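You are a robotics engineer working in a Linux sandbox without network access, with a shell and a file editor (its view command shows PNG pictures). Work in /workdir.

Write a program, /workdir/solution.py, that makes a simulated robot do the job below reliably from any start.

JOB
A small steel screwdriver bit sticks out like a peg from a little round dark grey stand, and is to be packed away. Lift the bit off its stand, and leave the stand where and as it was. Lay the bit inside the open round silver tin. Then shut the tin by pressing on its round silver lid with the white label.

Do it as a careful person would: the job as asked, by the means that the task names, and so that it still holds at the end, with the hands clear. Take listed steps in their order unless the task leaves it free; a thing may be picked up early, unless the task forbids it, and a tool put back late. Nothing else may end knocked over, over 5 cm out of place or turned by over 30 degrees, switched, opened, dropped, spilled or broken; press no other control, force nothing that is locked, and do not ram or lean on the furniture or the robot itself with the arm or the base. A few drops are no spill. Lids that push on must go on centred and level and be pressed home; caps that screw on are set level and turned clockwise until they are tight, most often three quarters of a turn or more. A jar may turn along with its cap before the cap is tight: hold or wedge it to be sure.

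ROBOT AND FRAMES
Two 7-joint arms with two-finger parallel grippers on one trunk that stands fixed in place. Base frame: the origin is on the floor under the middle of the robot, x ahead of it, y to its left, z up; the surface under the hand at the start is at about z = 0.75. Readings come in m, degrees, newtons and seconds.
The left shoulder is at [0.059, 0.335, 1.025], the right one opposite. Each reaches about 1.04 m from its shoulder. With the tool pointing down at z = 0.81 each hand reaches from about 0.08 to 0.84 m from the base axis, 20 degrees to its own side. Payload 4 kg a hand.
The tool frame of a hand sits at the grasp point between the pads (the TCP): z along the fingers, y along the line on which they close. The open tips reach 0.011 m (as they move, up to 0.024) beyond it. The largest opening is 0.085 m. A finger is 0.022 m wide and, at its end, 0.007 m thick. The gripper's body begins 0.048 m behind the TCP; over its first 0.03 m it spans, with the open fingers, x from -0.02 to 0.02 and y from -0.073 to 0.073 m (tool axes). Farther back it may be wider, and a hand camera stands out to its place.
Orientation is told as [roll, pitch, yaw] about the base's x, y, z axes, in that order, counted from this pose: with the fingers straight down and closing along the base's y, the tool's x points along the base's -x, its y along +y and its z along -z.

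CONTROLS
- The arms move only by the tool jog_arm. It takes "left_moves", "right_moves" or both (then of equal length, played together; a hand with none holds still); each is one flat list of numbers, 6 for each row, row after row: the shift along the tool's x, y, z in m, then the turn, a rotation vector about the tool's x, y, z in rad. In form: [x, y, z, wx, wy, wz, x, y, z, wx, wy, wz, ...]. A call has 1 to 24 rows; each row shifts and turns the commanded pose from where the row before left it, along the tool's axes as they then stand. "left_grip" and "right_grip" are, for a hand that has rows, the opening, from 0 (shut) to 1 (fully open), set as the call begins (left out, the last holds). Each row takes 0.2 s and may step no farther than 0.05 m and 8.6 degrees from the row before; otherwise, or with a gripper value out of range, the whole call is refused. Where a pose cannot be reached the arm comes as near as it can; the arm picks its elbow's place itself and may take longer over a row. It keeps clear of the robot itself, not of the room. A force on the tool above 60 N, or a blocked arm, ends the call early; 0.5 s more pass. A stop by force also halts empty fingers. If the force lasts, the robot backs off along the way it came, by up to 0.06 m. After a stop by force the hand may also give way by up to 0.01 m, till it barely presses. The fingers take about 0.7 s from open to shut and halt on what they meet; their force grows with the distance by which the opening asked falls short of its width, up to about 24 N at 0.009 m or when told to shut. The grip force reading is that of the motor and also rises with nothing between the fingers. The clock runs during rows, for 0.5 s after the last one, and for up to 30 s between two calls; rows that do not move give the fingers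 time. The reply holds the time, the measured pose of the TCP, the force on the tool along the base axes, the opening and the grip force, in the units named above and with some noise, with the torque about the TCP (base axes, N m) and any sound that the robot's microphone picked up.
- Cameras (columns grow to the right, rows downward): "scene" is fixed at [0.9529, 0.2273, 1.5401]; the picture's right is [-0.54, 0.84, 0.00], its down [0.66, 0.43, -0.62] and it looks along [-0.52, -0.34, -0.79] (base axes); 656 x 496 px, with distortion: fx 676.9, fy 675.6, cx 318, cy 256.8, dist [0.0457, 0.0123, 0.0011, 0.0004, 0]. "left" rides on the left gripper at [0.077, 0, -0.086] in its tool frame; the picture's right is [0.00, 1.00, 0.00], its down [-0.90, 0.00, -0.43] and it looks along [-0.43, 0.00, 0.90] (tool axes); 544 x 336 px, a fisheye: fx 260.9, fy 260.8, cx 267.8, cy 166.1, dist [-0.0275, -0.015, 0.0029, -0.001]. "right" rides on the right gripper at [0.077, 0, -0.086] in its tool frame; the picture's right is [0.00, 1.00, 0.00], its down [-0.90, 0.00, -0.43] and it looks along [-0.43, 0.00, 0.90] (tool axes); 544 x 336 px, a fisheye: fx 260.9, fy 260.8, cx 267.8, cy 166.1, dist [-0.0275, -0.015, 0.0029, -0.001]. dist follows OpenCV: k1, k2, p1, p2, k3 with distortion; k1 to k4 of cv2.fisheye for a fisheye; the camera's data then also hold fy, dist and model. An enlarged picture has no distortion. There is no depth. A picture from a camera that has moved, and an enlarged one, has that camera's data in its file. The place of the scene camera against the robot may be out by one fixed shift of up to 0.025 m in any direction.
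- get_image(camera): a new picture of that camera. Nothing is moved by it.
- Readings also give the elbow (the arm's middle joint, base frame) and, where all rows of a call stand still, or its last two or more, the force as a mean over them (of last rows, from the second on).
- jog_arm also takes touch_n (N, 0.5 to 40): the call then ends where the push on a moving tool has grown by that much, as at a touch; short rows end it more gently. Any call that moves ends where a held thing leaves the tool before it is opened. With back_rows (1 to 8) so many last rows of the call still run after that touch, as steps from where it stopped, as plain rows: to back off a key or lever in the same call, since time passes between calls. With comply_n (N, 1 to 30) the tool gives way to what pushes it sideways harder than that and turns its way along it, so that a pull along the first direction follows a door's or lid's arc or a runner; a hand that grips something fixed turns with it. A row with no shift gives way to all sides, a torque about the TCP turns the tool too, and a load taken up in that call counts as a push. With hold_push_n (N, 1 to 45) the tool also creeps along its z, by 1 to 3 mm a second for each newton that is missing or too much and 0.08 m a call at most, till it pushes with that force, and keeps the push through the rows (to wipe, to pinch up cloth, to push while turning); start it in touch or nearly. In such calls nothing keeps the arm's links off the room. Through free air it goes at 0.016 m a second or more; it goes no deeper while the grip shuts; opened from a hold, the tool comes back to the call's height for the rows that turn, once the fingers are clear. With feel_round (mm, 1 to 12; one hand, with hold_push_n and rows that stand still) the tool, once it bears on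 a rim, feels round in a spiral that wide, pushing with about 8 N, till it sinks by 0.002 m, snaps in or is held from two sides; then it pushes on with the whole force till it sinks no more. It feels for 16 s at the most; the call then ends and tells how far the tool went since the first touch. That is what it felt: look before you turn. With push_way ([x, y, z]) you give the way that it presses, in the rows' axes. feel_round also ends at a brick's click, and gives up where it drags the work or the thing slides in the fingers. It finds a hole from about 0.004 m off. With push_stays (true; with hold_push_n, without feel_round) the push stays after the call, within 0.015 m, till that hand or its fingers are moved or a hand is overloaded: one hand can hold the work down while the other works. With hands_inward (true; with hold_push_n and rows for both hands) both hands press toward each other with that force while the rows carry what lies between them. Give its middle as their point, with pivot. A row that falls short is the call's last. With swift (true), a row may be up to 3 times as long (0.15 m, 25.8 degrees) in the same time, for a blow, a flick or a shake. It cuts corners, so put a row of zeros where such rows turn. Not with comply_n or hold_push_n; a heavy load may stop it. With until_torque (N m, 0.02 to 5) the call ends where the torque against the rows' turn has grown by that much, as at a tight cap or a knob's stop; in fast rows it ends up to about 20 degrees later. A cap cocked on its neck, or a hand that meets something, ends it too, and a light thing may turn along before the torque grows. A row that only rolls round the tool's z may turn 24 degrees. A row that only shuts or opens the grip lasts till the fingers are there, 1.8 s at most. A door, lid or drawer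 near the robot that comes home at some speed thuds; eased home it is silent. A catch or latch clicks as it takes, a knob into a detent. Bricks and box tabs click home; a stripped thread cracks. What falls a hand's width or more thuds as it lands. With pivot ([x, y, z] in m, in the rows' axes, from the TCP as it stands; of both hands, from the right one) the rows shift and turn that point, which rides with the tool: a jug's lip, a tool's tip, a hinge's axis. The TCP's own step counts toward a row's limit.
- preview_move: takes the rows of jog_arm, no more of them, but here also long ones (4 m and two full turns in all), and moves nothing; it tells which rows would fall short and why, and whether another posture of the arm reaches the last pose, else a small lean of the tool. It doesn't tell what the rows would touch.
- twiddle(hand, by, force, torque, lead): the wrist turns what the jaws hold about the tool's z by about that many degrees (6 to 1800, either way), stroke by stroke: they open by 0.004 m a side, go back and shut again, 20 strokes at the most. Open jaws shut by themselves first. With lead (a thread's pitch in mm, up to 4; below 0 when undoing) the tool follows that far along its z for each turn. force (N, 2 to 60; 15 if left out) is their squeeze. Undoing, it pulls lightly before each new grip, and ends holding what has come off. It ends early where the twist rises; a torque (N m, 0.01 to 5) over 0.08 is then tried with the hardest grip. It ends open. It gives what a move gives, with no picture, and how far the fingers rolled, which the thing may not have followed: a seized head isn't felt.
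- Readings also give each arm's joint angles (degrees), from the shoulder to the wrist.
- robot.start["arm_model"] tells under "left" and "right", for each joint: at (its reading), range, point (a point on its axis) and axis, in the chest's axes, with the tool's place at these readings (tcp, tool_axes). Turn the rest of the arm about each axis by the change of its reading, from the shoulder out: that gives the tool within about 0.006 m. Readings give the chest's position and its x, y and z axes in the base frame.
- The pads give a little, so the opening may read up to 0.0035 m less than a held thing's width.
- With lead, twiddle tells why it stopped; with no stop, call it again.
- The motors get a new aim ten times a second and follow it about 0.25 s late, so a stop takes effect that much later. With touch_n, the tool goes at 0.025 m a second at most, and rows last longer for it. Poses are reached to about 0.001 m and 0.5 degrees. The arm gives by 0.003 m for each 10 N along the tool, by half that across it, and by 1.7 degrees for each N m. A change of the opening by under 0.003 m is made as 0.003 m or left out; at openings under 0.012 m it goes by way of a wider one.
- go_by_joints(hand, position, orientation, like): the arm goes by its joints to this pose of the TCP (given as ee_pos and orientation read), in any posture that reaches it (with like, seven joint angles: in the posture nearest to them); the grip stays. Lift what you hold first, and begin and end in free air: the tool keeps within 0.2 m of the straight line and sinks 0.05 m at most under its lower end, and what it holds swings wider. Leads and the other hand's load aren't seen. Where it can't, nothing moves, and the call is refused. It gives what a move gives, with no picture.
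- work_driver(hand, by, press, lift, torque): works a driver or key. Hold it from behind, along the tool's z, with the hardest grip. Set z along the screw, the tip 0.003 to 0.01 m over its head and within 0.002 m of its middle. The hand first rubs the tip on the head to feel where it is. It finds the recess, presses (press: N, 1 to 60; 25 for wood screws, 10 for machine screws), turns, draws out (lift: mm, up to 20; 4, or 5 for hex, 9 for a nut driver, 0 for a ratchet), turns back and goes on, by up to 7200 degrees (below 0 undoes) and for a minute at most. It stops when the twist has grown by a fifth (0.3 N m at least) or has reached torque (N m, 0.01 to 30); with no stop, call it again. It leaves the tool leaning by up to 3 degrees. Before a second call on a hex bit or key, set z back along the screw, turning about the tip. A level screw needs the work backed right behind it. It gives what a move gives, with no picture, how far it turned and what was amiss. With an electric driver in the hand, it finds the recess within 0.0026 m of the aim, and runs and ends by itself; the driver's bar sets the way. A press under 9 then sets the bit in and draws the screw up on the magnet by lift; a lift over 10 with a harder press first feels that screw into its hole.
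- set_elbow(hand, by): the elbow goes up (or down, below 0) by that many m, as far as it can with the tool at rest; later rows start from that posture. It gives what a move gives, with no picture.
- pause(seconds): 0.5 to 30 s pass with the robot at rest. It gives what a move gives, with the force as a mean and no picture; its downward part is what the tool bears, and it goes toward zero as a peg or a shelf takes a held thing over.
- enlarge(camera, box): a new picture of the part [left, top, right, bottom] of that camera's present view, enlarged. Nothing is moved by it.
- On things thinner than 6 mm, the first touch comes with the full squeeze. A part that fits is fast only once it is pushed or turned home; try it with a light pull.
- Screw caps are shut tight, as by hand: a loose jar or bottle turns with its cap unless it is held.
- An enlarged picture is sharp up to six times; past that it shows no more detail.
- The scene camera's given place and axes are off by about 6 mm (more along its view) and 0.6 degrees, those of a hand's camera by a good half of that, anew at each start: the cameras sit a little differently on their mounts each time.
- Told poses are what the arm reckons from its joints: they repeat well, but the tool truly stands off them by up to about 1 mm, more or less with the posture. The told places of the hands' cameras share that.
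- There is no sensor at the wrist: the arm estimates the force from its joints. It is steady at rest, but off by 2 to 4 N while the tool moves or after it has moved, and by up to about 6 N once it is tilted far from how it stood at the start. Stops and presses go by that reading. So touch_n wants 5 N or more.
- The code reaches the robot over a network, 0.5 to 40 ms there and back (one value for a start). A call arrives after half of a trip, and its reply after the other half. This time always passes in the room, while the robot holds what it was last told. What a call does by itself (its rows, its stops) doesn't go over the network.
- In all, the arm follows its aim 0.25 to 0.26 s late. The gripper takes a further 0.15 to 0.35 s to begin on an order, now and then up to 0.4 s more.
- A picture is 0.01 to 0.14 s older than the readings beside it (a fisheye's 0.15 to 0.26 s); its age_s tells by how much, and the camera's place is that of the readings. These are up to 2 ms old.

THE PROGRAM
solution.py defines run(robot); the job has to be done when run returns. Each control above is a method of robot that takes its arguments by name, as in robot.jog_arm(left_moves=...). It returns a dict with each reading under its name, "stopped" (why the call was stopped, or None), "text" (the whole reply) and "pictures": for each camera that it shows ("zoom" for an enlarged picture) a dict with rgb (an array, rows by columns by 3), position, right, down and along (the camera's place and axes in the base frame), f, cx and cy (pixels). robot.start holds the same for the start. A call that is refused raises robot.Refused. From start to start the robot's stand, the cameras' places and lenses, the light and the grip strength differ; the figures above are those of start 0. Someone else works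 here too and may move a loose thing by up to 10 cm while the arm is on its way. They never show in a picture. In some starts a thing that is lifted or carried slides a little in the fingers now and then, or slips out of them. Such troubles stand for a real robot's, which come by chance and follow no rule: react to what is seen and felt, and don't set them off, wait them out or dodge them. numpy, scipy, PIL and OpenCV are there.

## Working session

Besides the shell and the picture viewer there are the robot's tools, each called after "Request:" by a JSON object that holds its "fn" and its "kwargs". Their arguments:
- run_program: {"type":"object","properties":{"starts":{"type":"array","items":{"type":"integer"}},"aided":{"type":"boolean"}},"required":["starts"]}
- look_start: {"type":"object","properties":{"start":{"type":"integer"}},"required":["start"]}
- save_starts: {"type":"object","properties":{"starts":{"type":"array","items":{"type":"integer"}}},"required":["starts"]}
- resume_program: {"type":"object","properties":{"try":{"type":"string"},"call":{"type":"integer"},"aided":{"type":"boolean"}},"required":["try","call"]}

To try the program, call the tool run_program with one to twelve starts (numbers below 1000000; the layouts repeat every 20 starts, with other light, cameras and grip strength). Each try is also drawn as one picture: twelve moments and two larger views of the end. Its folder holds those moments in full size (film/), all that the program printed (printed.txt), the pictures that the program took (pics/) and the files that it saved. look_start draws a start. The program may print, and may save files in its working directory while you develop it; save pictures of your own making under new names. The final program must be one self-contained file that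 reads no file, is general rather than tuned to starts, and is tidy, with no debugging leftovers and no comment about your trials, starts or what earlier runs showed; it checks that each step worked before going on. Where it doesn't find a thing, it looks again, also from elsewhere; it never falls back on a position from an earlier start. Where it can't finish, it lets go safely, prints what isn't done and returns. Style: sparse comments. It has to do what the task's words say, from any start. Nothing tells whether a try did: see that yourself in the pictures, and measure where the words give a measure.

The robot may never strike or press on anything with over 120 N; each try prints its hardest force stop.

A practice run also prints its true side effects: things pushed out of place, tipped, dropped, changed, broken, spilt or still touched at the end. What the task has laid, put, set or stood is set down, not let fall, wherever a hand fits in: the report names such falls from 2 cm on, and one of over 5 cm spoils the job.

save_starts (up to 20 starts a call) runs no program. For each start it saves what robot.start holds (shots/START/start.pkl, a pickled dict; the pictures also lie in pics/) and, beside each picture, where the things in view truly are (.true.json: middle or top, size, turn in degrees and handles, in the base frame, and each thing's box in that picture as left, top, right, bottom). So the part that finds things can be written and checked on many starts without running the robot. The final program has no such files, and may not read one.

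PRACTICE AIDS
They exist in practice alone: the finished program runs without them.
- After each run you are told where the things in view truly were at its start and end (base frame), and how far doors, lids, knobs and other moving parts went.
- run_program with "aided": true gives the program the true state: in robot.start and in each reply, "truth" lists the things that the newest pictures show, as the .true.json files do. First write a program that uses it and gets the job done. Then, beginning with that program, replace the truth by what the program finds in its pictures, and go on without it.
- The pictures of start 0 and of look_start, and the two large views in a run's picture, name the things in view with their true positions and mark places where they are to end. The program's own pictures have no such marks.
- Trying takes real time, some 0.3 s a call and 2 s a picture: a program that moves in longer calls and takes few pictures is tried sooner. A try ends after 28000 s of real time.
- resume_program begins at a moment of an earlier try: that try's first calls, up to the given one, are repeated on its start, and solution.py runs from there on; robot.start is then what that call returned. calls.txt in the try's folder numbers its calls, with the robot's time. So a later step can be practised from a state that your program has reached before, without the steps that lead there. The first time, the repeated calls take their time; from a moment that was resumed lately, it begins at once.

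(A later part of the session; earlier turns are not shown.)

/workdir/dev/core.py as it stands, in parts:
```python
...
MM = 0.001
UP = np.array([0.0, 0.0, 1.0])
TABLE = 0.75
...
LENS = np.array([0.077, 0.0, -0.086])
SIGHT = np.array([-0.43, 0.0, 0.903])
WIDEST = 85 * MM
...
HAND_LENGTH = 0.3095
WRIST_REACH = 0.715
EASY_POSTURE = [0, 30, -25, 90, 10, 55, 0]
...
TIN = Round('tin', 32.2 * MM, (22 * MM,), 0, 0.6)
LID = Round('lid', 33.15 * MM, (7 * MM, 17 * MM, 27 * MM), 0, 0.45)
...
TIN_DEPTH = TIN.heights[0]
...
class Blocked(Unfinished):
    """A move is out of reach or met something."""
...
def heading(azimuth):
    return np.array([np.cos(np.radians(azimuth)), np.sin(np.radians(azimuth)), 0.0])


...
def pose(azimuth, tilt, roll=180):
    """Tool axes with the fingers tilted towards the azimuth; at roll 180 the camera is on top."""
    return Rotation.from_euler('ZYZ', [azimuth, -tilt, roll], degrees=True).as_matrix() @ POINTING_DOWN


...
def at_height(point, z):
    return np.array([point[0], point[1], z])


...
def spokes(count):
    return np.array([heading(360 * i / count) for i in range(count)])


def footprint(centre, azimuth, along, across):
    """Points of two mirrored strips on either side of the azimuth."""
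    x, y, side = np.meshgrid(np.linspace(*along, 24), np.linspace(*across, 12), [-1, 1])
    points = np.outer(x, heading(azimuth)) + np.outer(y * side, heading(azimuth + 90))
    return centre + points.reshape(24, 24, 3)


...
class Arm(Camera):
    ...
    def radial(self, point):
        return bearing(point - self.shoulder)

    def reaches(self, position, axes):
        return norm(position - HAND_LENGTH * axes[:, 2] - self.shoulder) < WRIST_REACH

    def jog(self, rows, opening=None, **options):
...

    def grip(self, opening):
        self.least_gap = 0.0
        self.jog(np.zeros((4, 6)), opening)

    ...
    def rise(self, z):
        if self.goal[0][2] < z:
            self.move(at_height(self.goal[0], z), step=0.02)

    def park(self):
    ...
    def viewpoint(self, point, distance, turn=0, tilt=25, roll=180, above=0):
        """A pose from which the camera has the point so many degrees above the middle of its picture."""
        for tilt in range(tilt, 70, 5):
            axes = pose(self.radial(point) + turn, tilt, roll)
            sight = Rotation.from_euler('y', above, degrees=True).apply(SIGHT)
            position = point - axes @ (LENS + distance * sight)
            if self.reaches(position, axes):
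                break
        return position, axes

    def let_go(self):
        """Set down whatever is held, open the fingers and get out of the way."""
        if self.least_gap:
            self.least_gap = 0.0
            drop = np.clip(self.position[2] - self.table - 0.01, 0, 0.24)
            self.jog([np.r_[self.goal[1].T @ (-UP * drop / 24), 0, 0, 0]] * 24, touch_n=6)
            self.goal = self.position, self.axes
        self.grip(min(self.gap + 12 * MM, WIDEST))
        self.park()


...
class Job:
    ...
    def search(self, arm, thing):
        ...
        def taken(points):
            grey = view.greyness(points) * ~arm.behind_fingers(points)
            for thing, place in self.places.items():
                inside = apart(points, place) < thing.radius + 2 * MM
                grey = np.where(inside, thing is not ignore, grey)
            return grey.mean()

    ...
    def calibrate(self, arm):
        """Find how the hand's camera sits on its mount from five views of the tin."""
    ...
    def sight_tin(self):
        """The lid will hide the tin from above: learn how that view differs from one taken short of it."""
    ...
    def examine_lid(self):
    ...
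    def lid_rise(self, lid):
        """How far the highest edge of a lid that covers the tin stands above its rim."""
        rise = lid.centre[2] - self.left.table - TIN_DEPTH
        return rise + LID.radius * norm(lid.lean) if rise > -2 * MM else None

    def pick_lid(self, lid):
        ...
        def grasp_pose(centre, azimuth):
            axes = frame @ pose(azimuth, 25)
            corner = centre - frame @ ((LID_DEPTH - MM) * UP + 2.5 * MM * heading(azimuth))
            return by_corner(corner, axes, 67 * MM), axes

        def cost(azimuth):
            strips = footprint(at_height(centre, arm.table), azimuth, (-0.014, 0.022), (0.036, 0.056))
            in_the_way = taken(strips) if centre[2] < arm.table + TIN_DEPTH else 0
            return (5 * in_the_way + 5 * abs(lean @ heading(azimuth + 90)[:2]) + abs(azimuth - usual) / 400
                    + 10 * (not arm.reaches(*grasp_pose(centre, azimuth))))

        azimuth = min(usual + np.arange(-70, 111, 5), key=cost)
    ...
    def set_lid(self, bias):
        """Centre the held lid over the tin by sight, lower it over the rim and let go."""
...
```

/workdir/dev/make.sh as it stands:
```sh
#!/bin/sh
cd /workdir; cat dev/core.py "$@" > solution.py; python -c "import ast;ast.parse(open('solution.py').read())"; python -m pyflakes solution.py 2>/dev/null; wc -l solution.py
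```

```bash
cd /workdir; python - <<'EOF'
p='dev/core.py';s=open(p).read()
def rep(a,b):
    global s
    assert s.count(a)==1,(s.count(a),a);s=s.replace(a,b)
rep("WRIST_REACH = 0.715","WRIST_REACH = 0.3, 0.715\nLOWEST_VIEWPOINT = TABLE + 0.062")
rep("        return norm(position - HAND_LENGTH * axes[:, 2] - self.shoulder) < WRIST_REACH",
    "        return WRIST_REACH[0] < norm(position - HAND_LENGTH * axes[:, 2] - self.shoulder) < WRIST_REACH[1]")
rep(s[s.index("        for tilt in range(tilt, 70, 5):"):s.index("    def let_go")],
'''        changes = product(range(-20, 41, 5), range(-60, 61, 15))
        for more_tilt, more_turn in sorted(changes, key=lambda change: 3 * abs(change[0]) + abs(change[1])):
            axes = pose(self.radial(point) + turn + more_turn, np.clip(tilt + more_tilt, 5, 55), roll)
            sight = axes @ Rotation.from_euler('y', above, degrees=True).apply(SIGHT)
            position = point - axes @ LENS - distance * sight
            position += sight * max(LOWEST_VIEWPOINT - position[2], 0) / sight[2]
            if self.reaches(position, axes):
                return position, axes
        raise Blocked(f'the {self.name} hand cannot look at {np.round(point, 3)}')

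''')
rep('''            strips = footprint(at_height(centre, arm.table), azimuth, (-0.014, 0.022), (0.036, 0.056))
            in_the_way = taken(strips) if centre[2] < arm.table + TIN_DEPTH else 0
            return (5 * in_the_way + 5 * abs(lean @ heading(azimuth + 90)[:2]) + abs(azimuth - usual) / 400
                    + 10 * (not arm.reaches(*grasp_pose(centre, azimuth))))
''','''            in_the_way = sum(taken(footprint(at_height(centre, arm.table), azimuth, (-0.01 - spare, 0.02 + spare),
                                             (0.037, 0.052 + spare))) for spare in (0, 0.008, 0.016))
            return (4 * in_the_way * (centre[2] < arm.table + TIN_DEPTH) + 5 * abs(lean @ heading(azimuth + 90)[:2])
                    + abs(azimuth - usual) / 600 + 10 * (not arm.reaches(*grasp_pose(centre, azimuth))))
''')
open(p,'w').write(s)
EOF
cat > dev/t_offset.py <<'EOF'

# ---- lid placing tolerance
def job_run(self):
    for arm in (self.left,self.right): arm.grip(WIDEST); arm.park()
    self.search(self.left,TIN);self.search(self.left,LID);self.calibrate(self.left)
    rng=np.random.default_rng(int(abs(self.left.home[0][0])*1e4))
    arm=self.left;bias=self.sight_tin();lid=self.examine_lid()
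    for d in (1.0,1.5,2.0,3.0,0):
        a=rng.uniform(0,360)
        if not self.pick_lid(lid): print('pick failed');arm.rise(arm.table+0.08);lid=self.examine_lid();continue
        try:self.set_lid(bias+d*MM*heading(a))
        except Dropped: print('dropped');arm.grip(WIDEST)
        arm.rise(arm.table+0.08);lid=self.examine_lid();t=TRUTH['tin lid'];r=self.lid_rise(lid)
        print(d,'dir %d'%((a-arm.radial(lid.centre)+25)%360),'rise %.1f lean %.1f'%((r or 0)*1e3,np.degrees(norm(lid.lean))),'true',t['centre'],t['tilt'],TRUTH['spares tin']['centre'][:2],arm.snapped)
        if arm.snapped:break
Job.run=job_run
EOF
dev/make.sh dev/hooks.py dev/t_offset.py
```

```text
1006 solution.py
```

Request:
{"fn": "run_program", "kwargs": {"starts": [0,1,2,3], "aided": true}}

```text
start 0: the program ran to its end; ended at 219 s after 272 calls; force stops 0; side effects: none; picture: runs/018_start0/film.png
truly, at the start (base frame, m): bit stand middle [0.775, -0.15, 0.758], turned -90.0 degrees; cross bit middle [0.775, -0.15, 0.771], turned -90.0 degrees; spares tin middle [0.58, 0.02, 0.761], turned -90.0 degrees; tin lid middle [0.54, 0.13, 0.754], turned -90.0 degrees; flat bit middle [0.525, 0.084, 0.755], turned 83.0 degrees; lens cap middle [0.733, 0.267, 0.822], turned -78.0 degrees; precision screwdriver middle [0.59, 0.084, 0.757], turned 83.0 degrees; focus ring middle [0.742, 0.269, 0.822], turned to 20.0 degrees (shut 0.0, open 120.0); tilt foot middle [0.776, 0.344, 0.857], turned -78.0 degrees; video lead plug middle [0.72, -0.321, 0.755], turned 0.0 degrees; cross-head screwdriver middle [0.404, -0.5, 0.761], turned -90.0 degrees; projector middle [0.867, 0.38, 0.81], turned -78.0 degrees
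truly, at the end (base frame, m): bit stand middle [0.775, -0.15, 0.758], turned -90.0 degrees; cross bit middle [0.775, -0.15, 0.771], turned -90.0 degrees; spares tin middle [0.59, 0.03, 0.761], turned -91.0 degrees; flat bit middle [0.525, 0.084, 0.755], turned 83.0 degrees; tin lid middle [0.59, 0.03, 0.771], turned -136.0 degrees; precision screwdriver middle [0.59, 0.084, 0.757], turned 83.0 degrees; lens cap middle [0.733, 0.267, 0.822], turned -78.0 degrees; focus ring middle [0.742, 0.269, 0.822], turned to 20.0 degrees (shut 0.0, open 120.0); cross-head screwdriver middle [0.404, -0.5, 0.761], turned -90.0 degrees; mounting screw middle [0.843, -0.091, 0.758], turned 49.0 degrees; mounting screw middle [0.851, -0.072, 0.758], turned -86.0 degrees; outer pliers handle middle [0.879, 0.085, 0.756], turned to -0.0 degrees (shut 0.0, open 172.0); inner pliers handle middle [0.885, 0.098, 0.756], turned to -0.0 degrees (shut 0.0, open 172.0); mounting screw middle [0.869, -0.08, 0.758], turned -130.0 degrees; mounting screw middle [0.86, -0.101, 0.758], turned -21.0 degrees; video lead plug middle [0.72, -0.321, 0.755], turned 0.0 degrees
truly, parts that move: focus ring turns from 0 (shut) to 120 (open) degrees: 20 at the start, 20 to 20 on the way, 20 at the end; outer pliers handle turns from 0 (shut) to 172 (open) degrees: -0 at the start, -0 to -0 on the way, -0 at the end; inner pliers handle turns from 0 (shut) to 172 (open) degrees: -0 at the start, -0 to -0 on the way, -0 at the end; pliers jaw turns from 0 (shut) to 25 (open) degrees: 0 at the start, 0 to 0 on the way, 0 at the end
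1.0 dir 335 rise 2.9 lean 1.4 true [0.579, 0.019, 0.771] 0 [0.579, 0.019] False
1.5 dir 249 rise 7.6 lean 6.8 true [0.579, 0.018, 0.774] 6 [0.58, 0.019] False
2.0 dir 173 rise 9.8 lean 7.4 true [0.58, 0.018, 0.774] 7 [0.581, 0.017] False
pick failed
0 dir 52 rise 1.8 lean 1.7 true [0.59, 0.03, 0.771] 0 [0.59, 0.03] False
The bit lies in the tin and the lid is pressed home.

start 1: the program ran to its end; ended at 217 s after 271 calls; force stops 0; side effects: none; picture: runs/018_start1/film.png
truly, at the start (base frame, m): bit stand middle [0.875, -0.15, 0.758], turned -90.0 degrees; cross bit middle [0.875, -0.15, 0.771], turned -90.0 degrees; spares tin middle [0.68, 0.02, 0.761], turned -90.0 degrees; tin lid middle [0.64, 0.13, 0.754], turned -90.0 degrees; lens cap middle [0.833, 0.267, 0.822], turned -78.0 degrees; precision screwdriver middle [0.69, 0.084, 0.757], turned 83.0 degrees; focus ring middle [0.842, 0.269, 0.822], turned to 20.0 degrees (shut 0.0, open 120.0); tilt foot middle [0.876, 0.344, 0.857], turned -77.0 degrees
truly, at the end (base frame, m): bit stand middle [0.875, -0.15, 0.758], turned -90.0 degrees; cross bit middle [0.875, -0.15, 0.771], turned -90.0 degrees; spares tin middle [0.686, 0.018, 0.761], turned -89.0 degrees; tin lid middle [0.686, 0.018, 0.771], turned 148.0 degrees; precision screwdriver middle [0.69, 0.084, 0.757], turned 83.0 degrees; lens cap middle [0.833, 0.267, 0.822], turned -78.0 degrees; focus ring middle [0.842, 0.269, 0.822], turned to 20.0 degrees (shut 0.0, open 120.0); cross-head screwdriver middle [0.504, -0.5, 0.761], turned -90.0 degrees; mounting screw middle [0.943, -0.091, 0.758], turned 49.0 degrees; mounting screw middle [0.951, -0.072, 0.758], turned -86.0 degrees; outer pliers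 handle middle [0.979, 0.085, 0.756], turned to -0.0 degrees (shut 0.0, open 172.0); mounting screw middle [0.969, -0.08, 0.758], turned -130.0 degrees; inner pliers handle middle [0.985, 0.098, 0.756], turned to -0.0 degrees (shut 0.0, open 172.0); mounting screw middle [0.96, -0.1, 0.758], turned -21.0 degrees; screw dish middle [0.965, -0.095, 0.756], turned -86.0 degrees; pliers jaw middle [1.004, 0.086, 0.756], turned to 0.0 degrees (shut 0.0, open 25.0)
truly, parts that move: focus ring turns from 0 (shut) to 120 (open) degrees: 20 at the start, 20 to 20 on the way, 20 at the end; outer pliers handle turns from 0 (shut) to 172 (open) degrees: -0 at the start, -0 to -0 on the way, -0 at the end; inner pliers handle turns from 0 (shut) to 172 (open) degrees: -0 at the start, -0 to -0 on the way, -0 at the end; pliers jaw turns from 0 (shut) to 25 (open) degrees: 0 at the start, 0 to 0 on the way, 0 at the end
1.0 dir 254 rise 2.6 lean 0.5 true [0.682, 0.02, 0.771] 0 [0.682, 0.02] False
1.5 dir 225 rise 7.8 lean 5.2 true [0.681, 0.02, 0.774] 5 [0.683, 0.02] False
2.0 dir 72 rise 8.0 lean 5.5 true [0.686, 0.02, 0.774] 6 [0.685, 0.019] False
3.0 dir 170 rise 10.1 lean 9.3 true [0.685, 0.022, 0.774] 9 [0.686, 0.018] False
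0 dir 0 rise 2.1 lean 0.8 true [0.686, 0.018, 0.771] 0 [0.686, 0.018] False
The bit lies in the tin and the lid is pressed home.

start 2: the program ran to its end; ended at 228 s after 277 calls; force stops 0; side effects: none; picture: runs/018_start2/film.png
truly, at the start (base frame, m): bit stand middle [0.825, -0.1, 0.758], turned -90.0 degrees; spares tin middle [0.63, 0.07, 0.761], turned -90.0 degrees; tin lid middle [0.59, 0.18, 0.754], turned -90.0 degrees; precision screwdriver middle [0.64, 0.134, 0.757], turned 83.0 degrees; cross-head screwdriver middle [0.454, -0.45, 0.761], turned -90.0 degrees; lens cap middle [0.783, 0.317, 0.822], turned -78.0 degrees; video lead plug middle [0.77, -0.271, 0.755], turned 0.0 degrees; focus ring middle [0.792, 0.319, 0.822], turned to 20.0 degrees (shut 0.0, open 120.0); tilt foot middle [0.826, 0.394, 0.857], turned -78.0 degrees; rubber foot middle [0.88, 0.305, 0.868], turned -78.0 degrees
truly, at the end (base frame, m): bit stand middle [0.825, -0.1, 0.758], turned -90.0 degrees; cross bit middle [0.825, -0.1, 0.771], turned -90.0 degrees; spares tin middle [0.63, 0.071, 0.761], turned -89.0 degrees; tin lid middle [0.63, 0.071, 0.771], turned -111.0 degrees; precision screwdriver middle [0.64, 0.134, 0.757], turned 83.0 degrees; cross-head screwdriver middle [0.454, -0.45, 0.761], turned -90.0 degrees; lens cap middle [0.783, 0.317, 0.822], turned -78.0 degrees; focus ring middle [0.792, 0.319, 0.822], turned to 20.0 degrees (shut 0.0, open 120.0); mounting screw middle [0.893, -0.041, 0.758], turned 49.0 degrees; mounting screw middle [0.901, -0.022, 0.758], turned -86.0 degrees; outer pliers handle middle [0.929, 0.135, 0.756], turned to -0.0 degrees (shut 0.0, open 172.0); inner pliers handle middle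 [0.935, 0.148, 0.756], turned to -0.0 degrees (shut 0.0, open 172.0); mounting screw middle [0.919, -0.03, 0.758], turned -130.0 degrees; mounting screw middle [0.91, -0.051, 0.758], turned -21.0 degrees; rubber foot middle [0.88, 0.305, 0.868], turned -78.0 degrees; screw dish middle [0.915, -0.045, 0.756], turned -86.0 degrees
truly, parts that move: focus ring turns from 0 (shut) to 120 (open) degrees: 20 at the start, 20 to 20 on the way, 20 at the end; outer pliers handle turns from 0 (shut) to 172 (open) degrees: -0 at the start, -0 to -0 on the way, -0 at the end; inner pliers handle turns from 0 (shut) to 172 (open) degrees: -0 at the start, -0 to -0 on the way, -0 at the end; pliers jaw turns from 0 (shut) to 25 (open) degrees: 0 at the start, 0 to 0 on the way, 0 at the end
1.0 dir 238 rise 8.2 lean 6.0 true [0.629, 0.069, 0.774] 6 [0.63, 0.07] False
1.5 dir 156 rise 8.1 lean 6.4 true [0.631, 0.072, 0.773] 6 [0.631, 0.07] False
2.0 dir 126 rise 9.3 lean 8.2 true [0.631, 0.072, 0.774] 8 [0.631, 0.069] False
3.0 dir 215 rise 9.7 lean 8.3 true [0.627, 0.069, 0.774] 8 [0.63, 0.069] False
0 dir 242 rise 2.2 lean 0.5 true [0.63, 0.071, 0.771] 0 [0.63, 0.071] False
The bit lies in the tin and the lid is pressed home.

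start 3: the program ran to its end; ended at 229 s after 268 calls; force stops 0; side effects: none; picture: runs/018_start3/film.png
truly, at the start (base frame, m): bit stand middle [0.775, -0.15, 0.758], turned -90.0 degrees; spares tin middle [0.58, 0.02, 0.761], turned -90.0 degrees; tin lid middle [0.54, 0.13, 0.754], turned -90.0 degrees; lens cap middle [0.733, 0.267, 0.822], turned -78.0 degrees; focus ring middle [0.742, 0.269, 0.822], turned to 20.0 degrees (shut 0.0, open 120.0); precision screwdriver middle [0.59, 0.084, 0.757], turned 83.0 degrees; tilt foot middle [0.776, 0.344, 0.857], turned -78.0 degrees; video lead plug middle [0.72, -0.321, 0.755], turned 0.0 degrees; rubber foot middle [0.83, 0.255, 0.868], turned -78.0 degrees; cross-head screwdriver middle [0.404, -0.5, 0.761], turned -90.0 degrees
truly, at the end (base frame, m): bit stand middle [0.775, -0.15, 0.758], turned -90.0 degrees; cross bit middle [0.775, -0.15, 0.771], turned -90.0 degrees; spares tin middle [0.582, 0.021, 0.761], turned -87.0 degrees; flat bit middle [0.525, 0.084, 0.755], turned 83.0 degrees; tin lid middle [0.581, 0.023, 0.774], turned -137.0 degrees; precision screwdriver middle [0.59, 0.084, 0.757], turned 83.0 degrees; lens cap middle [0.733, 0.267, 0.822], turned -78.0 degrees; cross-head screwdriver middle [0.404, -0.5, 0.761], turned -90.0 degrees; focus ring middle [0.742, 0.269, 0.822], turned to 20.0 degrees (shut 0.0, open 120.0); mounting screw middle [0.843, -0.091, 0.758], turned 49.0 degrees; mounting screw middle [0.851, -0.072, 0.758], turned -86.0 degrees; outer pliers handle middle [0.879, 0.085, 0.756], turned to -0.0 degrees (shut 0.0, open 172.0); rubber foot middle [0.83, 0.255, 0.868], turned -78.0 degrees; video lead plug middle [0.72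, -0.321, 0.755], turned 0.0 degrees; inner pliers handle middle [0.885, 0.098, 0.756], turned to -0.0 degrees (shut 0.0, open 172.0); mounting screw middle [0.869, -0.08, 0.758], turned -130.0 degrees
truly, parts that move: focus ring turns from 0 (shut) to 120 (open) degrees: 20 at the start, 20 to 20 on the way, 20 at the end; outer pliers handle turns from 0 (shut) to 172 (open) degrees: -0 at the start, -0 to -0 on the way, -0 at the end; inner pliers handle turns from 0 (shut) to 172 (open) degrees: -0 at the start, -0 to -0 on the way, -0 at the end; pliers jaw turns from 0 (shut) to 25 (open) degrees: 0 at the start, 0 to 0 on the way, 0 at the end
1.0 dir 113 rise 8.4 lean 6.2 true [0.58, 0.021, 0.774] 6 [0.58, 0.02] False
1.5 dir 136 rise 8.1 lean 6.4 true [0.579, 0.021, 0.774] 6 [0.58, 0.019] False
2.0 dir 246 rise 11.0 lean 11.0 true [0.577, 0.02, 0.774] 9 [0.581, 0.019] False
3.0 dir 271 rise 9.7 lean 8.9 true [0.578, 0.019, 0.774] 8 [0.581, 0.02] False
0 dir 285 rise 7.8 lean 6.5 true [0.581, 0.023, 0.774] 5 [0.582, 0.021] False
The bit lies in the tin and the lid is pressed home.
```

```bash
cd /workdir; grep -n 'pick_lid' runs/018_start0/say.txt | cut -c1-140; awk '/> pick_lid/{n++} n==4' runs/018_start0/say.txt | cut -c1-170 | head -30
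python - <<'EOF'
p='dev/core.py';s=open(p).read()
a='''        arm.grip(WIDEST)
        self.places[LID] = tin + 2 * MM * UP
'''
b='''        arm.rub(2.5 * MM)
'''+a
assert a in s;s=s.replace(a,b)
a='''    def grip(self, opening):'''
b='''    def rub(self, radius):
        """Go once round a small level circle and back to its middle."""
        path = np.vstack([np.zeros(3), radius * spokes(12), radius * spokes(12)[:2], np.zeros(3)])
        self.jog(np.pad(np.diff(path, axis=0) @ self.goal[1], ((0, 0), (0, 3))))

'''+a
s=s.replace(a,b);open(p,'w').write(s)
EOF
sed -i 's/for d in (1.0,1.5,2.0,3.0,0)/for d in (1.2,1.5,2.0,2.5,0)/' dev/t_offset.py; dev/make.sh dev/hooks.py dev/t_offset.py
```

```text
48:> pick_lid . Fit([0.5399 0.1309 0.7577] lean [-0.9  1.3] share 0.93)
56:< pick_lid . Fit([0.5399 0.1309 0.7577] lean [-0.9  1.3] share 0.93) = True 0.1s pic 21
74:> pick_lid . Fit([0.5787 0.0195 0.7756] lean [-1.  1.] share 0.99)
82:< pick_lid . Fit([0.5787 0.0195 0.7756] lean [-1.  1.] share 0.99) = True 0.1s pic 27
103:> pick_lid . Fit([0.5775 0.019  0.7773] lean [-6.8  0.2] share 1.00)
111:< pick_lid . Fit([0.5775 0.019  0.7773] lean [-6.8  0.2] share 1.00) = True 0.3s pic 33
130:> pick_lid . Fit([0.5789 0.0186 0.7792] lean [-5.5  4.9] share 0.98)
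138:< pick_lid . Fit([0.5789 0.0186 0.7792] lean [-5.5  4.9] share 0.98) = False 0.4s pic 39
147:> pick_lid . Fit([0.5887 0.0312 0.7744] lean [-1.3  1.2] share 0.96)
155:< pick_lid . Fit([0.5887 0.0312 0.7744] lean [-1.3  1.2] share 0.96) = True 0.1s pic 44
> pick_lid . Fit([0.5789 0.0186 0.7792] lean [-5.5  4.9] share 0.98)
  #196 jog l 164.9 [0.5299, 0.0481, 0.894] [-0.1, 10.0, 148.6] F [0.4, 0.7, -0.1] gap 0.085 q [2, 44, -50, 89, 42, 56, -32] 
  #200 jog l 167.3 [0.5792, 0.0195, 0.8629] [-0.2, 32.3, 138.6] F [0.9, 0.0, 0.1] gap 0.085 q [3, 42, -36, 104, 64, 16, -43] 
  #202 jog l 168.6 [0.5788, 0.0193, 0.8186] [-0.2, 32.4, 138.5] F [0.0, 0.1, 0.8] gap 0.085 q [15, 42, -18, 106, 73, 4, -55] 
< measure . left lid [0.5789 0.0186 0.7792] = Fit([0.5793 0.0184 0.779 ] lean [-4.7  3.3] share 0.94) 0.3s pic 39
  #206 jog l 171.9 [0.58, 0.0186, 0.794] [-0.2, 32.4, 138.5] F [0.1, -0.1, 0.9] gap 0.085 q [26, 44, -2, 107, 70, -6, -57] 
  #207 jog l 173.7 [0.5797, 0.0181, 0.7965] [-0.3, 32.5, 138.3] F [0.5, -0.8, 3.3] gap 0.0589 q [25, 43, -2, 107, 71, -6, -57] 
  #208 jog l 175.5 [0.5798, 0.019, 0.7938] [0.2, 32.4, 138.6] F [-1.4, -1.0, 0.4] gap 0.085 q [24, 44, -4, 107, 71, -6, -58] 
< pick_lid . Fit([0.5789 0.0186 0.7792] lean [-5.5  4.9] share 0.98) = False 0.4s pic 39
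  #210 jog l 176.5 [0.5791, 0.0188, 0.8318] [0.2, 32.3, 138.7] F [1.4, -0.2, 0.2] gap 0.085 q [8, 43, -28, 106, 72, 10, -52] 
  #212 jog l 177.4 [0.5524, 0.0353, 0.8396] [-0.4, 25.0, 148.5] F [1.1, -0.7, 0.5] gap 0.085 q [9, 41, -34, 104, 61, 24, -52] 
< measure . left lid [0.5789 0.0186 0.7792] = Fit([0.5896 0.0309 0.7768] lean [0. 0.] share 0.73) 0.3s pic 40
  #216 jog l 179.4 [0.5627, 0.0456, 0.8368] [-0.2, 24.9, 149.8] F [-0.8, -0.7, -0.3] gap 0.085 q [8, 42, -33, 104, 60, 24, -52] 
< measure . left lid [0.5896 0.0309 0.7768] = Fit([0.5896 0.031  0.7769] lean [0. 0.] share 0.96) 0.0s pic 41
  #220 jog l 183.2 [0.5406, 0.0596, 0.8274] [-0.4, 49.8, 149.6] F [-0.7, 0.3, 0.8] gap 0.085 q [59, 48, 42, 133, 27, -51, -40] 
< measure . left lid [0.5896 0.031  0.7769] = Fit([0.588  0.0312 0.776 ] lean [0. 0.] share 1.00) 0.0s pic 42
< examine_lid . = Fit([0.5887 0.0312 0.7744] lean [-1.3  1.2] share 0.96) 0.4s pic 42
1012 solution.py
```

Request:
{"fn": "run_program", "kwargs": {"starts": [2,3,4], "aided": true}}

```text
start 2: the program ran to its end; ended at 219 s after 273 calls; force stops 0; side effects: tin was pushed out of place; picture: runs/019_start2/film.png
truly, at the start (base frame, m): bit stand middle [0.825, -0.1, 0.758], turned -90.0 degrees; spares tin middle [0.63, 0.07, 0.761], turned -90.0 degrees; tin lid middle [0.59, 0.18, 0.754], turned -90.0 degrees; precision screwdriver middle [0.64, 0.134, 0.757], turned 83.0 degrees; cross-head screwdriver middle [0.454, -0.45, 0.761], turned -90.0 degrees; lens cap middle [0.783, 0.317, 0.822], turned -78.0 degrees; video lead plug middle [0.77, -0.271, 0.755], turned 0.0 degrees; focus ring middle [0.792, 0.319, 0.822], turned to 20.0 degrees (shut 0.0, open 120.0); tilt foot middle [0.826, 0.394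, 0.857], turned -78.0 degrees; rubber foot middle [0.88, 0.305, 0.868], turned -78.0 degrees
truly, at the end (base frame, m): bit stand middle [0.825, -0.1, 0.758], turned -90.0 degrees; cross bit middle [0.825, -0.1, 0.771], turned -90.0 degrees; spares tin middle [0.713, -0.172, 0.761], turned -84.0 degrees; cross-head screwdriver middle [0.454, -0.45, 0.761], turned -90.0 degrees; tin lid middle [0.594, 0.129, 0.762], turned -144.0 degrees; precision screwdriver middle [0.64, 0.134, 0.757], turned 82.0 degrees; lens cap middle [0.783, 0.317, 0.822], turned -78.0 degrees; focus ring middle [0.792, 0.319, 0.822], turned to 20.0 degrees (shut 0.0, open 120.0); tilt foot middle [0.826, 0.394, 0.857], turned -78.0 degrees; video lead plug middle [0.77, -0.271, 0.755], turned 0.0 degrees
truly, parts that move: focus ring turns from 0 (shut) to 120 (open) degrees: 20 at the start, 20 to 20 on the way, 20 at the end; outer pliers handle turns from 0 (shut) to 172 (open) degrees: -0 at the start, -0 to -0 on the way, -0 at the end; inner pliers handle turns from 0 (shut) to 172 (open) degrees: -0 at the start, -0 to -0 on the way, -0 at the end; pliers jaw turns from 0 (shut) to 25 (open) degrees: 0 at the start, 0 to 0 on the way, 0 at the end
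1.2 dir 238 rise 7.7 lean 5.0 true [0.63, 0.069, 0.773] 5 [0.631, 0.069] False
1.5 dir 156 rise 2.9 lean 0.7 true [0.632, 0.07, 0.771] 0 [0.632, 0.07] False
dropped
2.0 dir 126 rise 0.0 lean 7.9 true [0.599, 0.126, 0.762] 14 [0.632, 0.069] False
Not done: the bit is not in the tin and the tin is not shut (the tin was not found).

start 3: the program ran to its end; ended at 148 s after 181 calls; force stops 0; side effects: none; picture: runs/019_start3/film.png
truly, at the start (base frame, m): bit stand middle [0.775, -0.15, 0.758], turned -90.0 degrees; spares tin middle [0.58, 0.02, 0.761], turned -90.0 degrees; tin lid middle [0.54, 0.13, 0.754], turned -90.0 degrees; lens cap middle [0.733, 0.267, 0.822], turned -78.0 degrees; focus ring middle [0.742, 0.269, 0.822], turned to 20.0 degrees (shut 0.0, open 120.0); precision screwdriver middle [0.59, 0.084, 0.757], turned 83.0 degrees; tilt foot middle [0.776, 0.344, 0.857], turned -78.0 degrees; video lead plug middle [0.72, -0.321, 0.755], turned 0.0 degrees; rubber foot middle [0.83, 0.255, 0.868], turned -78.0 degrees; cross-head screwdriver middle [0.404, -0.5, 0.761], turned -90.0 degrees
truly, at the end (base frame, m): bit stand middle [0.775, -0.15, 0.758], turned -90.0 degrees; cross bit middle [0.775, -0.15, 0.771], turned -90.0 degrees; spares tin middle [0.581, 0.011, 0.761], turned -91.0 degrees; cross-head screwdriver middle [0.404, -0.5, 0.761], turned -90.0 degrees; lens cap middle [0.733, 0.267, 0.822], turned -78.0 degrees; focus ring middle [0.742, 0.269, 0.822], turned to 20.0 degrees (shut 0.0, open 120.0); tilt foot middle [0.776, 0.344, 0.857], turned -78.0 degrees; video lead plug middle [0.72, -0.321, 0.755], turned 0.0 degrees; precision screwdriver middle [0.59, 0.084, 0.757], turned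 83.0 degrees; rubber foot middle [0.83, 0.255, 0.868], turned -78.0 degrees; tin lid middle [0.581, 0.011, 0.771], turned -91.0 degrees; video lead middle [0.806, -0.445, 0.753]
truly, parts that move: focus ring turns from 0 (shut) to 120 (open) degrees: 20 at the start, 20 to 20 on the way, 20 at the end; outer pliers handle turns from 0 (shut) to 172 (open) degrees: -0 at the start, -0 to -0 on the way, -0 at the end; inner pliers handle turns from 0 (shut) to 172 (open) degrees: -0 at the start, -0 to -0 on the way, -0 at the end; pliers jaw turns from 0 (shut) to 25 (open) degrees: 0 at the start, 0 to 0 on the way, 0 at the end
dropped
1.2 dir 113 rise 3.2 lean 1.3 true [0.581, 0.019, 0.771] 0 [0.581, 0.019] False
dropped
1.5 dir 137 rise 3.1 lean 1.2 true [0.578, 0.013, 0.771] 0 [0.578, 0.013] False
Not done: the bit is not in the tin and the tin is not shut (the left hand lost what it held).

start 4: the program ran to its end; ended at 246 s after 289 calls; force stops 0; side effects: none; picture: runs/019_start4/film.png
truly, at the start (base frame, m): bit stand middle [0.875, -0.15, 0.758], turned -90.0 degrees; cross bit middle [0.875, -0.15, 0.771], turned -90.0 degrees; spares tin middle [0.68, 0.02, 0.761], turned -90.0 degrees; tin lid middle [0.64, 0.13, 0.754], turned -90.0 degrees; precision screwdriver middle [0.69, 0.084, 0.757], turned 83.0 degrees; lens cap middle [0.833, 0.267, 0.822], turned -78.0 degrees; focus ring middle [0.842, 0.269, 0.822], turned to 20.0 degrees (shut 0.0, open 120.0); tilt foot middle [0.876, 0.344, 0.857], turned -77.0 degrees; rubber foot middle [0.93, 0.255, 0.868], turned -78.0 degrees
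truly, at the end (base frame, m): bit stand middle [0.875, -0.15, 0.758], turned -90.0 degrees; cross bit middle [0.875, -0.15, 0.771], turned -90.0 degrees; spares tin middle [0.687, 0.015, 0.761], turned -90.0 degrees; tin lid middle [0.687, 0.015, 0.771], turned 173.0 degrees; flat bit middle [0.625, 0.084, 0.755], turned 83.0 degrees; precision screwdriver middle [0.69, 0.084, 0.757], turned 83.0 degrees; lens cap middle [0.833, 0.267, 0.822], turned -78.0 degrees; focus ring middle [0.842, 0.269, 0.822], turned to 20.0 degrees (shut 0.0, open 120.0); cross-head screwdriver middle [0.504, -0.5, 0.761], turned -90.0 degrees; mounting screw middle [0.943, -0.091, 0.758], turned 49.0 degrees; mounting screw middle [0.951, -0.072, 0.758], turned -86.0 degrees; outer pliers handle middle [0.979, 0.085, 0.756], turned to -0.0 degrees (shut 0.0, open 172.0); mounting screw middle [0.969, -0.08, 0.758], turned -130.0 degrees; inner pliers handle middle [0.985, 0.098, 0.756], turned to -0.0 degrees (shut 0.0, open 172.0); mounting screw middle [0.96, -0.1, 0.758], turned -21.0 degrees; screw dish middle [0.965, -0.095, 0.756], turned -86.0 degrees
truly, parts that move: focus ring turns from 0 (shut) to 120 (open) degrees: 20 at the start, 20 to 20 on the way, 20 at the end; outer pliers handle turns from 0 (shut) to 172 (open) degrees: -0 at the start, -0 to -0 on the way, -0 at the end; inner pliers handle turns from 0 (shut) to 172 (open) degrees: -0 at the start, -0 to -0 on the way, -0 at the end; pliers jaw turns from 0 (shut) to 25 (open) degrees: 0 at the start, 0 to 0 on the way, 0 at the end
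1.2 dir 189 rise 3.3 lean 1.2 true [0.68, 0.02, 0.771] 0 [0.68, 0.02] False
1.5 dir 56 rise 6.8 lean 3.7 true [0.683, 0.018, 0.773] 5 [0.681, 0.018] False
2.0 dir 319 rise 10.3 lean 8.1 true [0.683, 0.015, 0.774] 8 [0.684, 0.018] False
2.5 dir 73 rise 9.7 lean 7.9 true [0.688, 0.017, 0.774] 9 [0.685, 0.016] False
0 dir 14 rise 3.0 lean 1.1 true [0.687, 0.015, 0.771] 0 [0.687, 0.015] False
The bit lies in the tin and the lid is pressed home.
```

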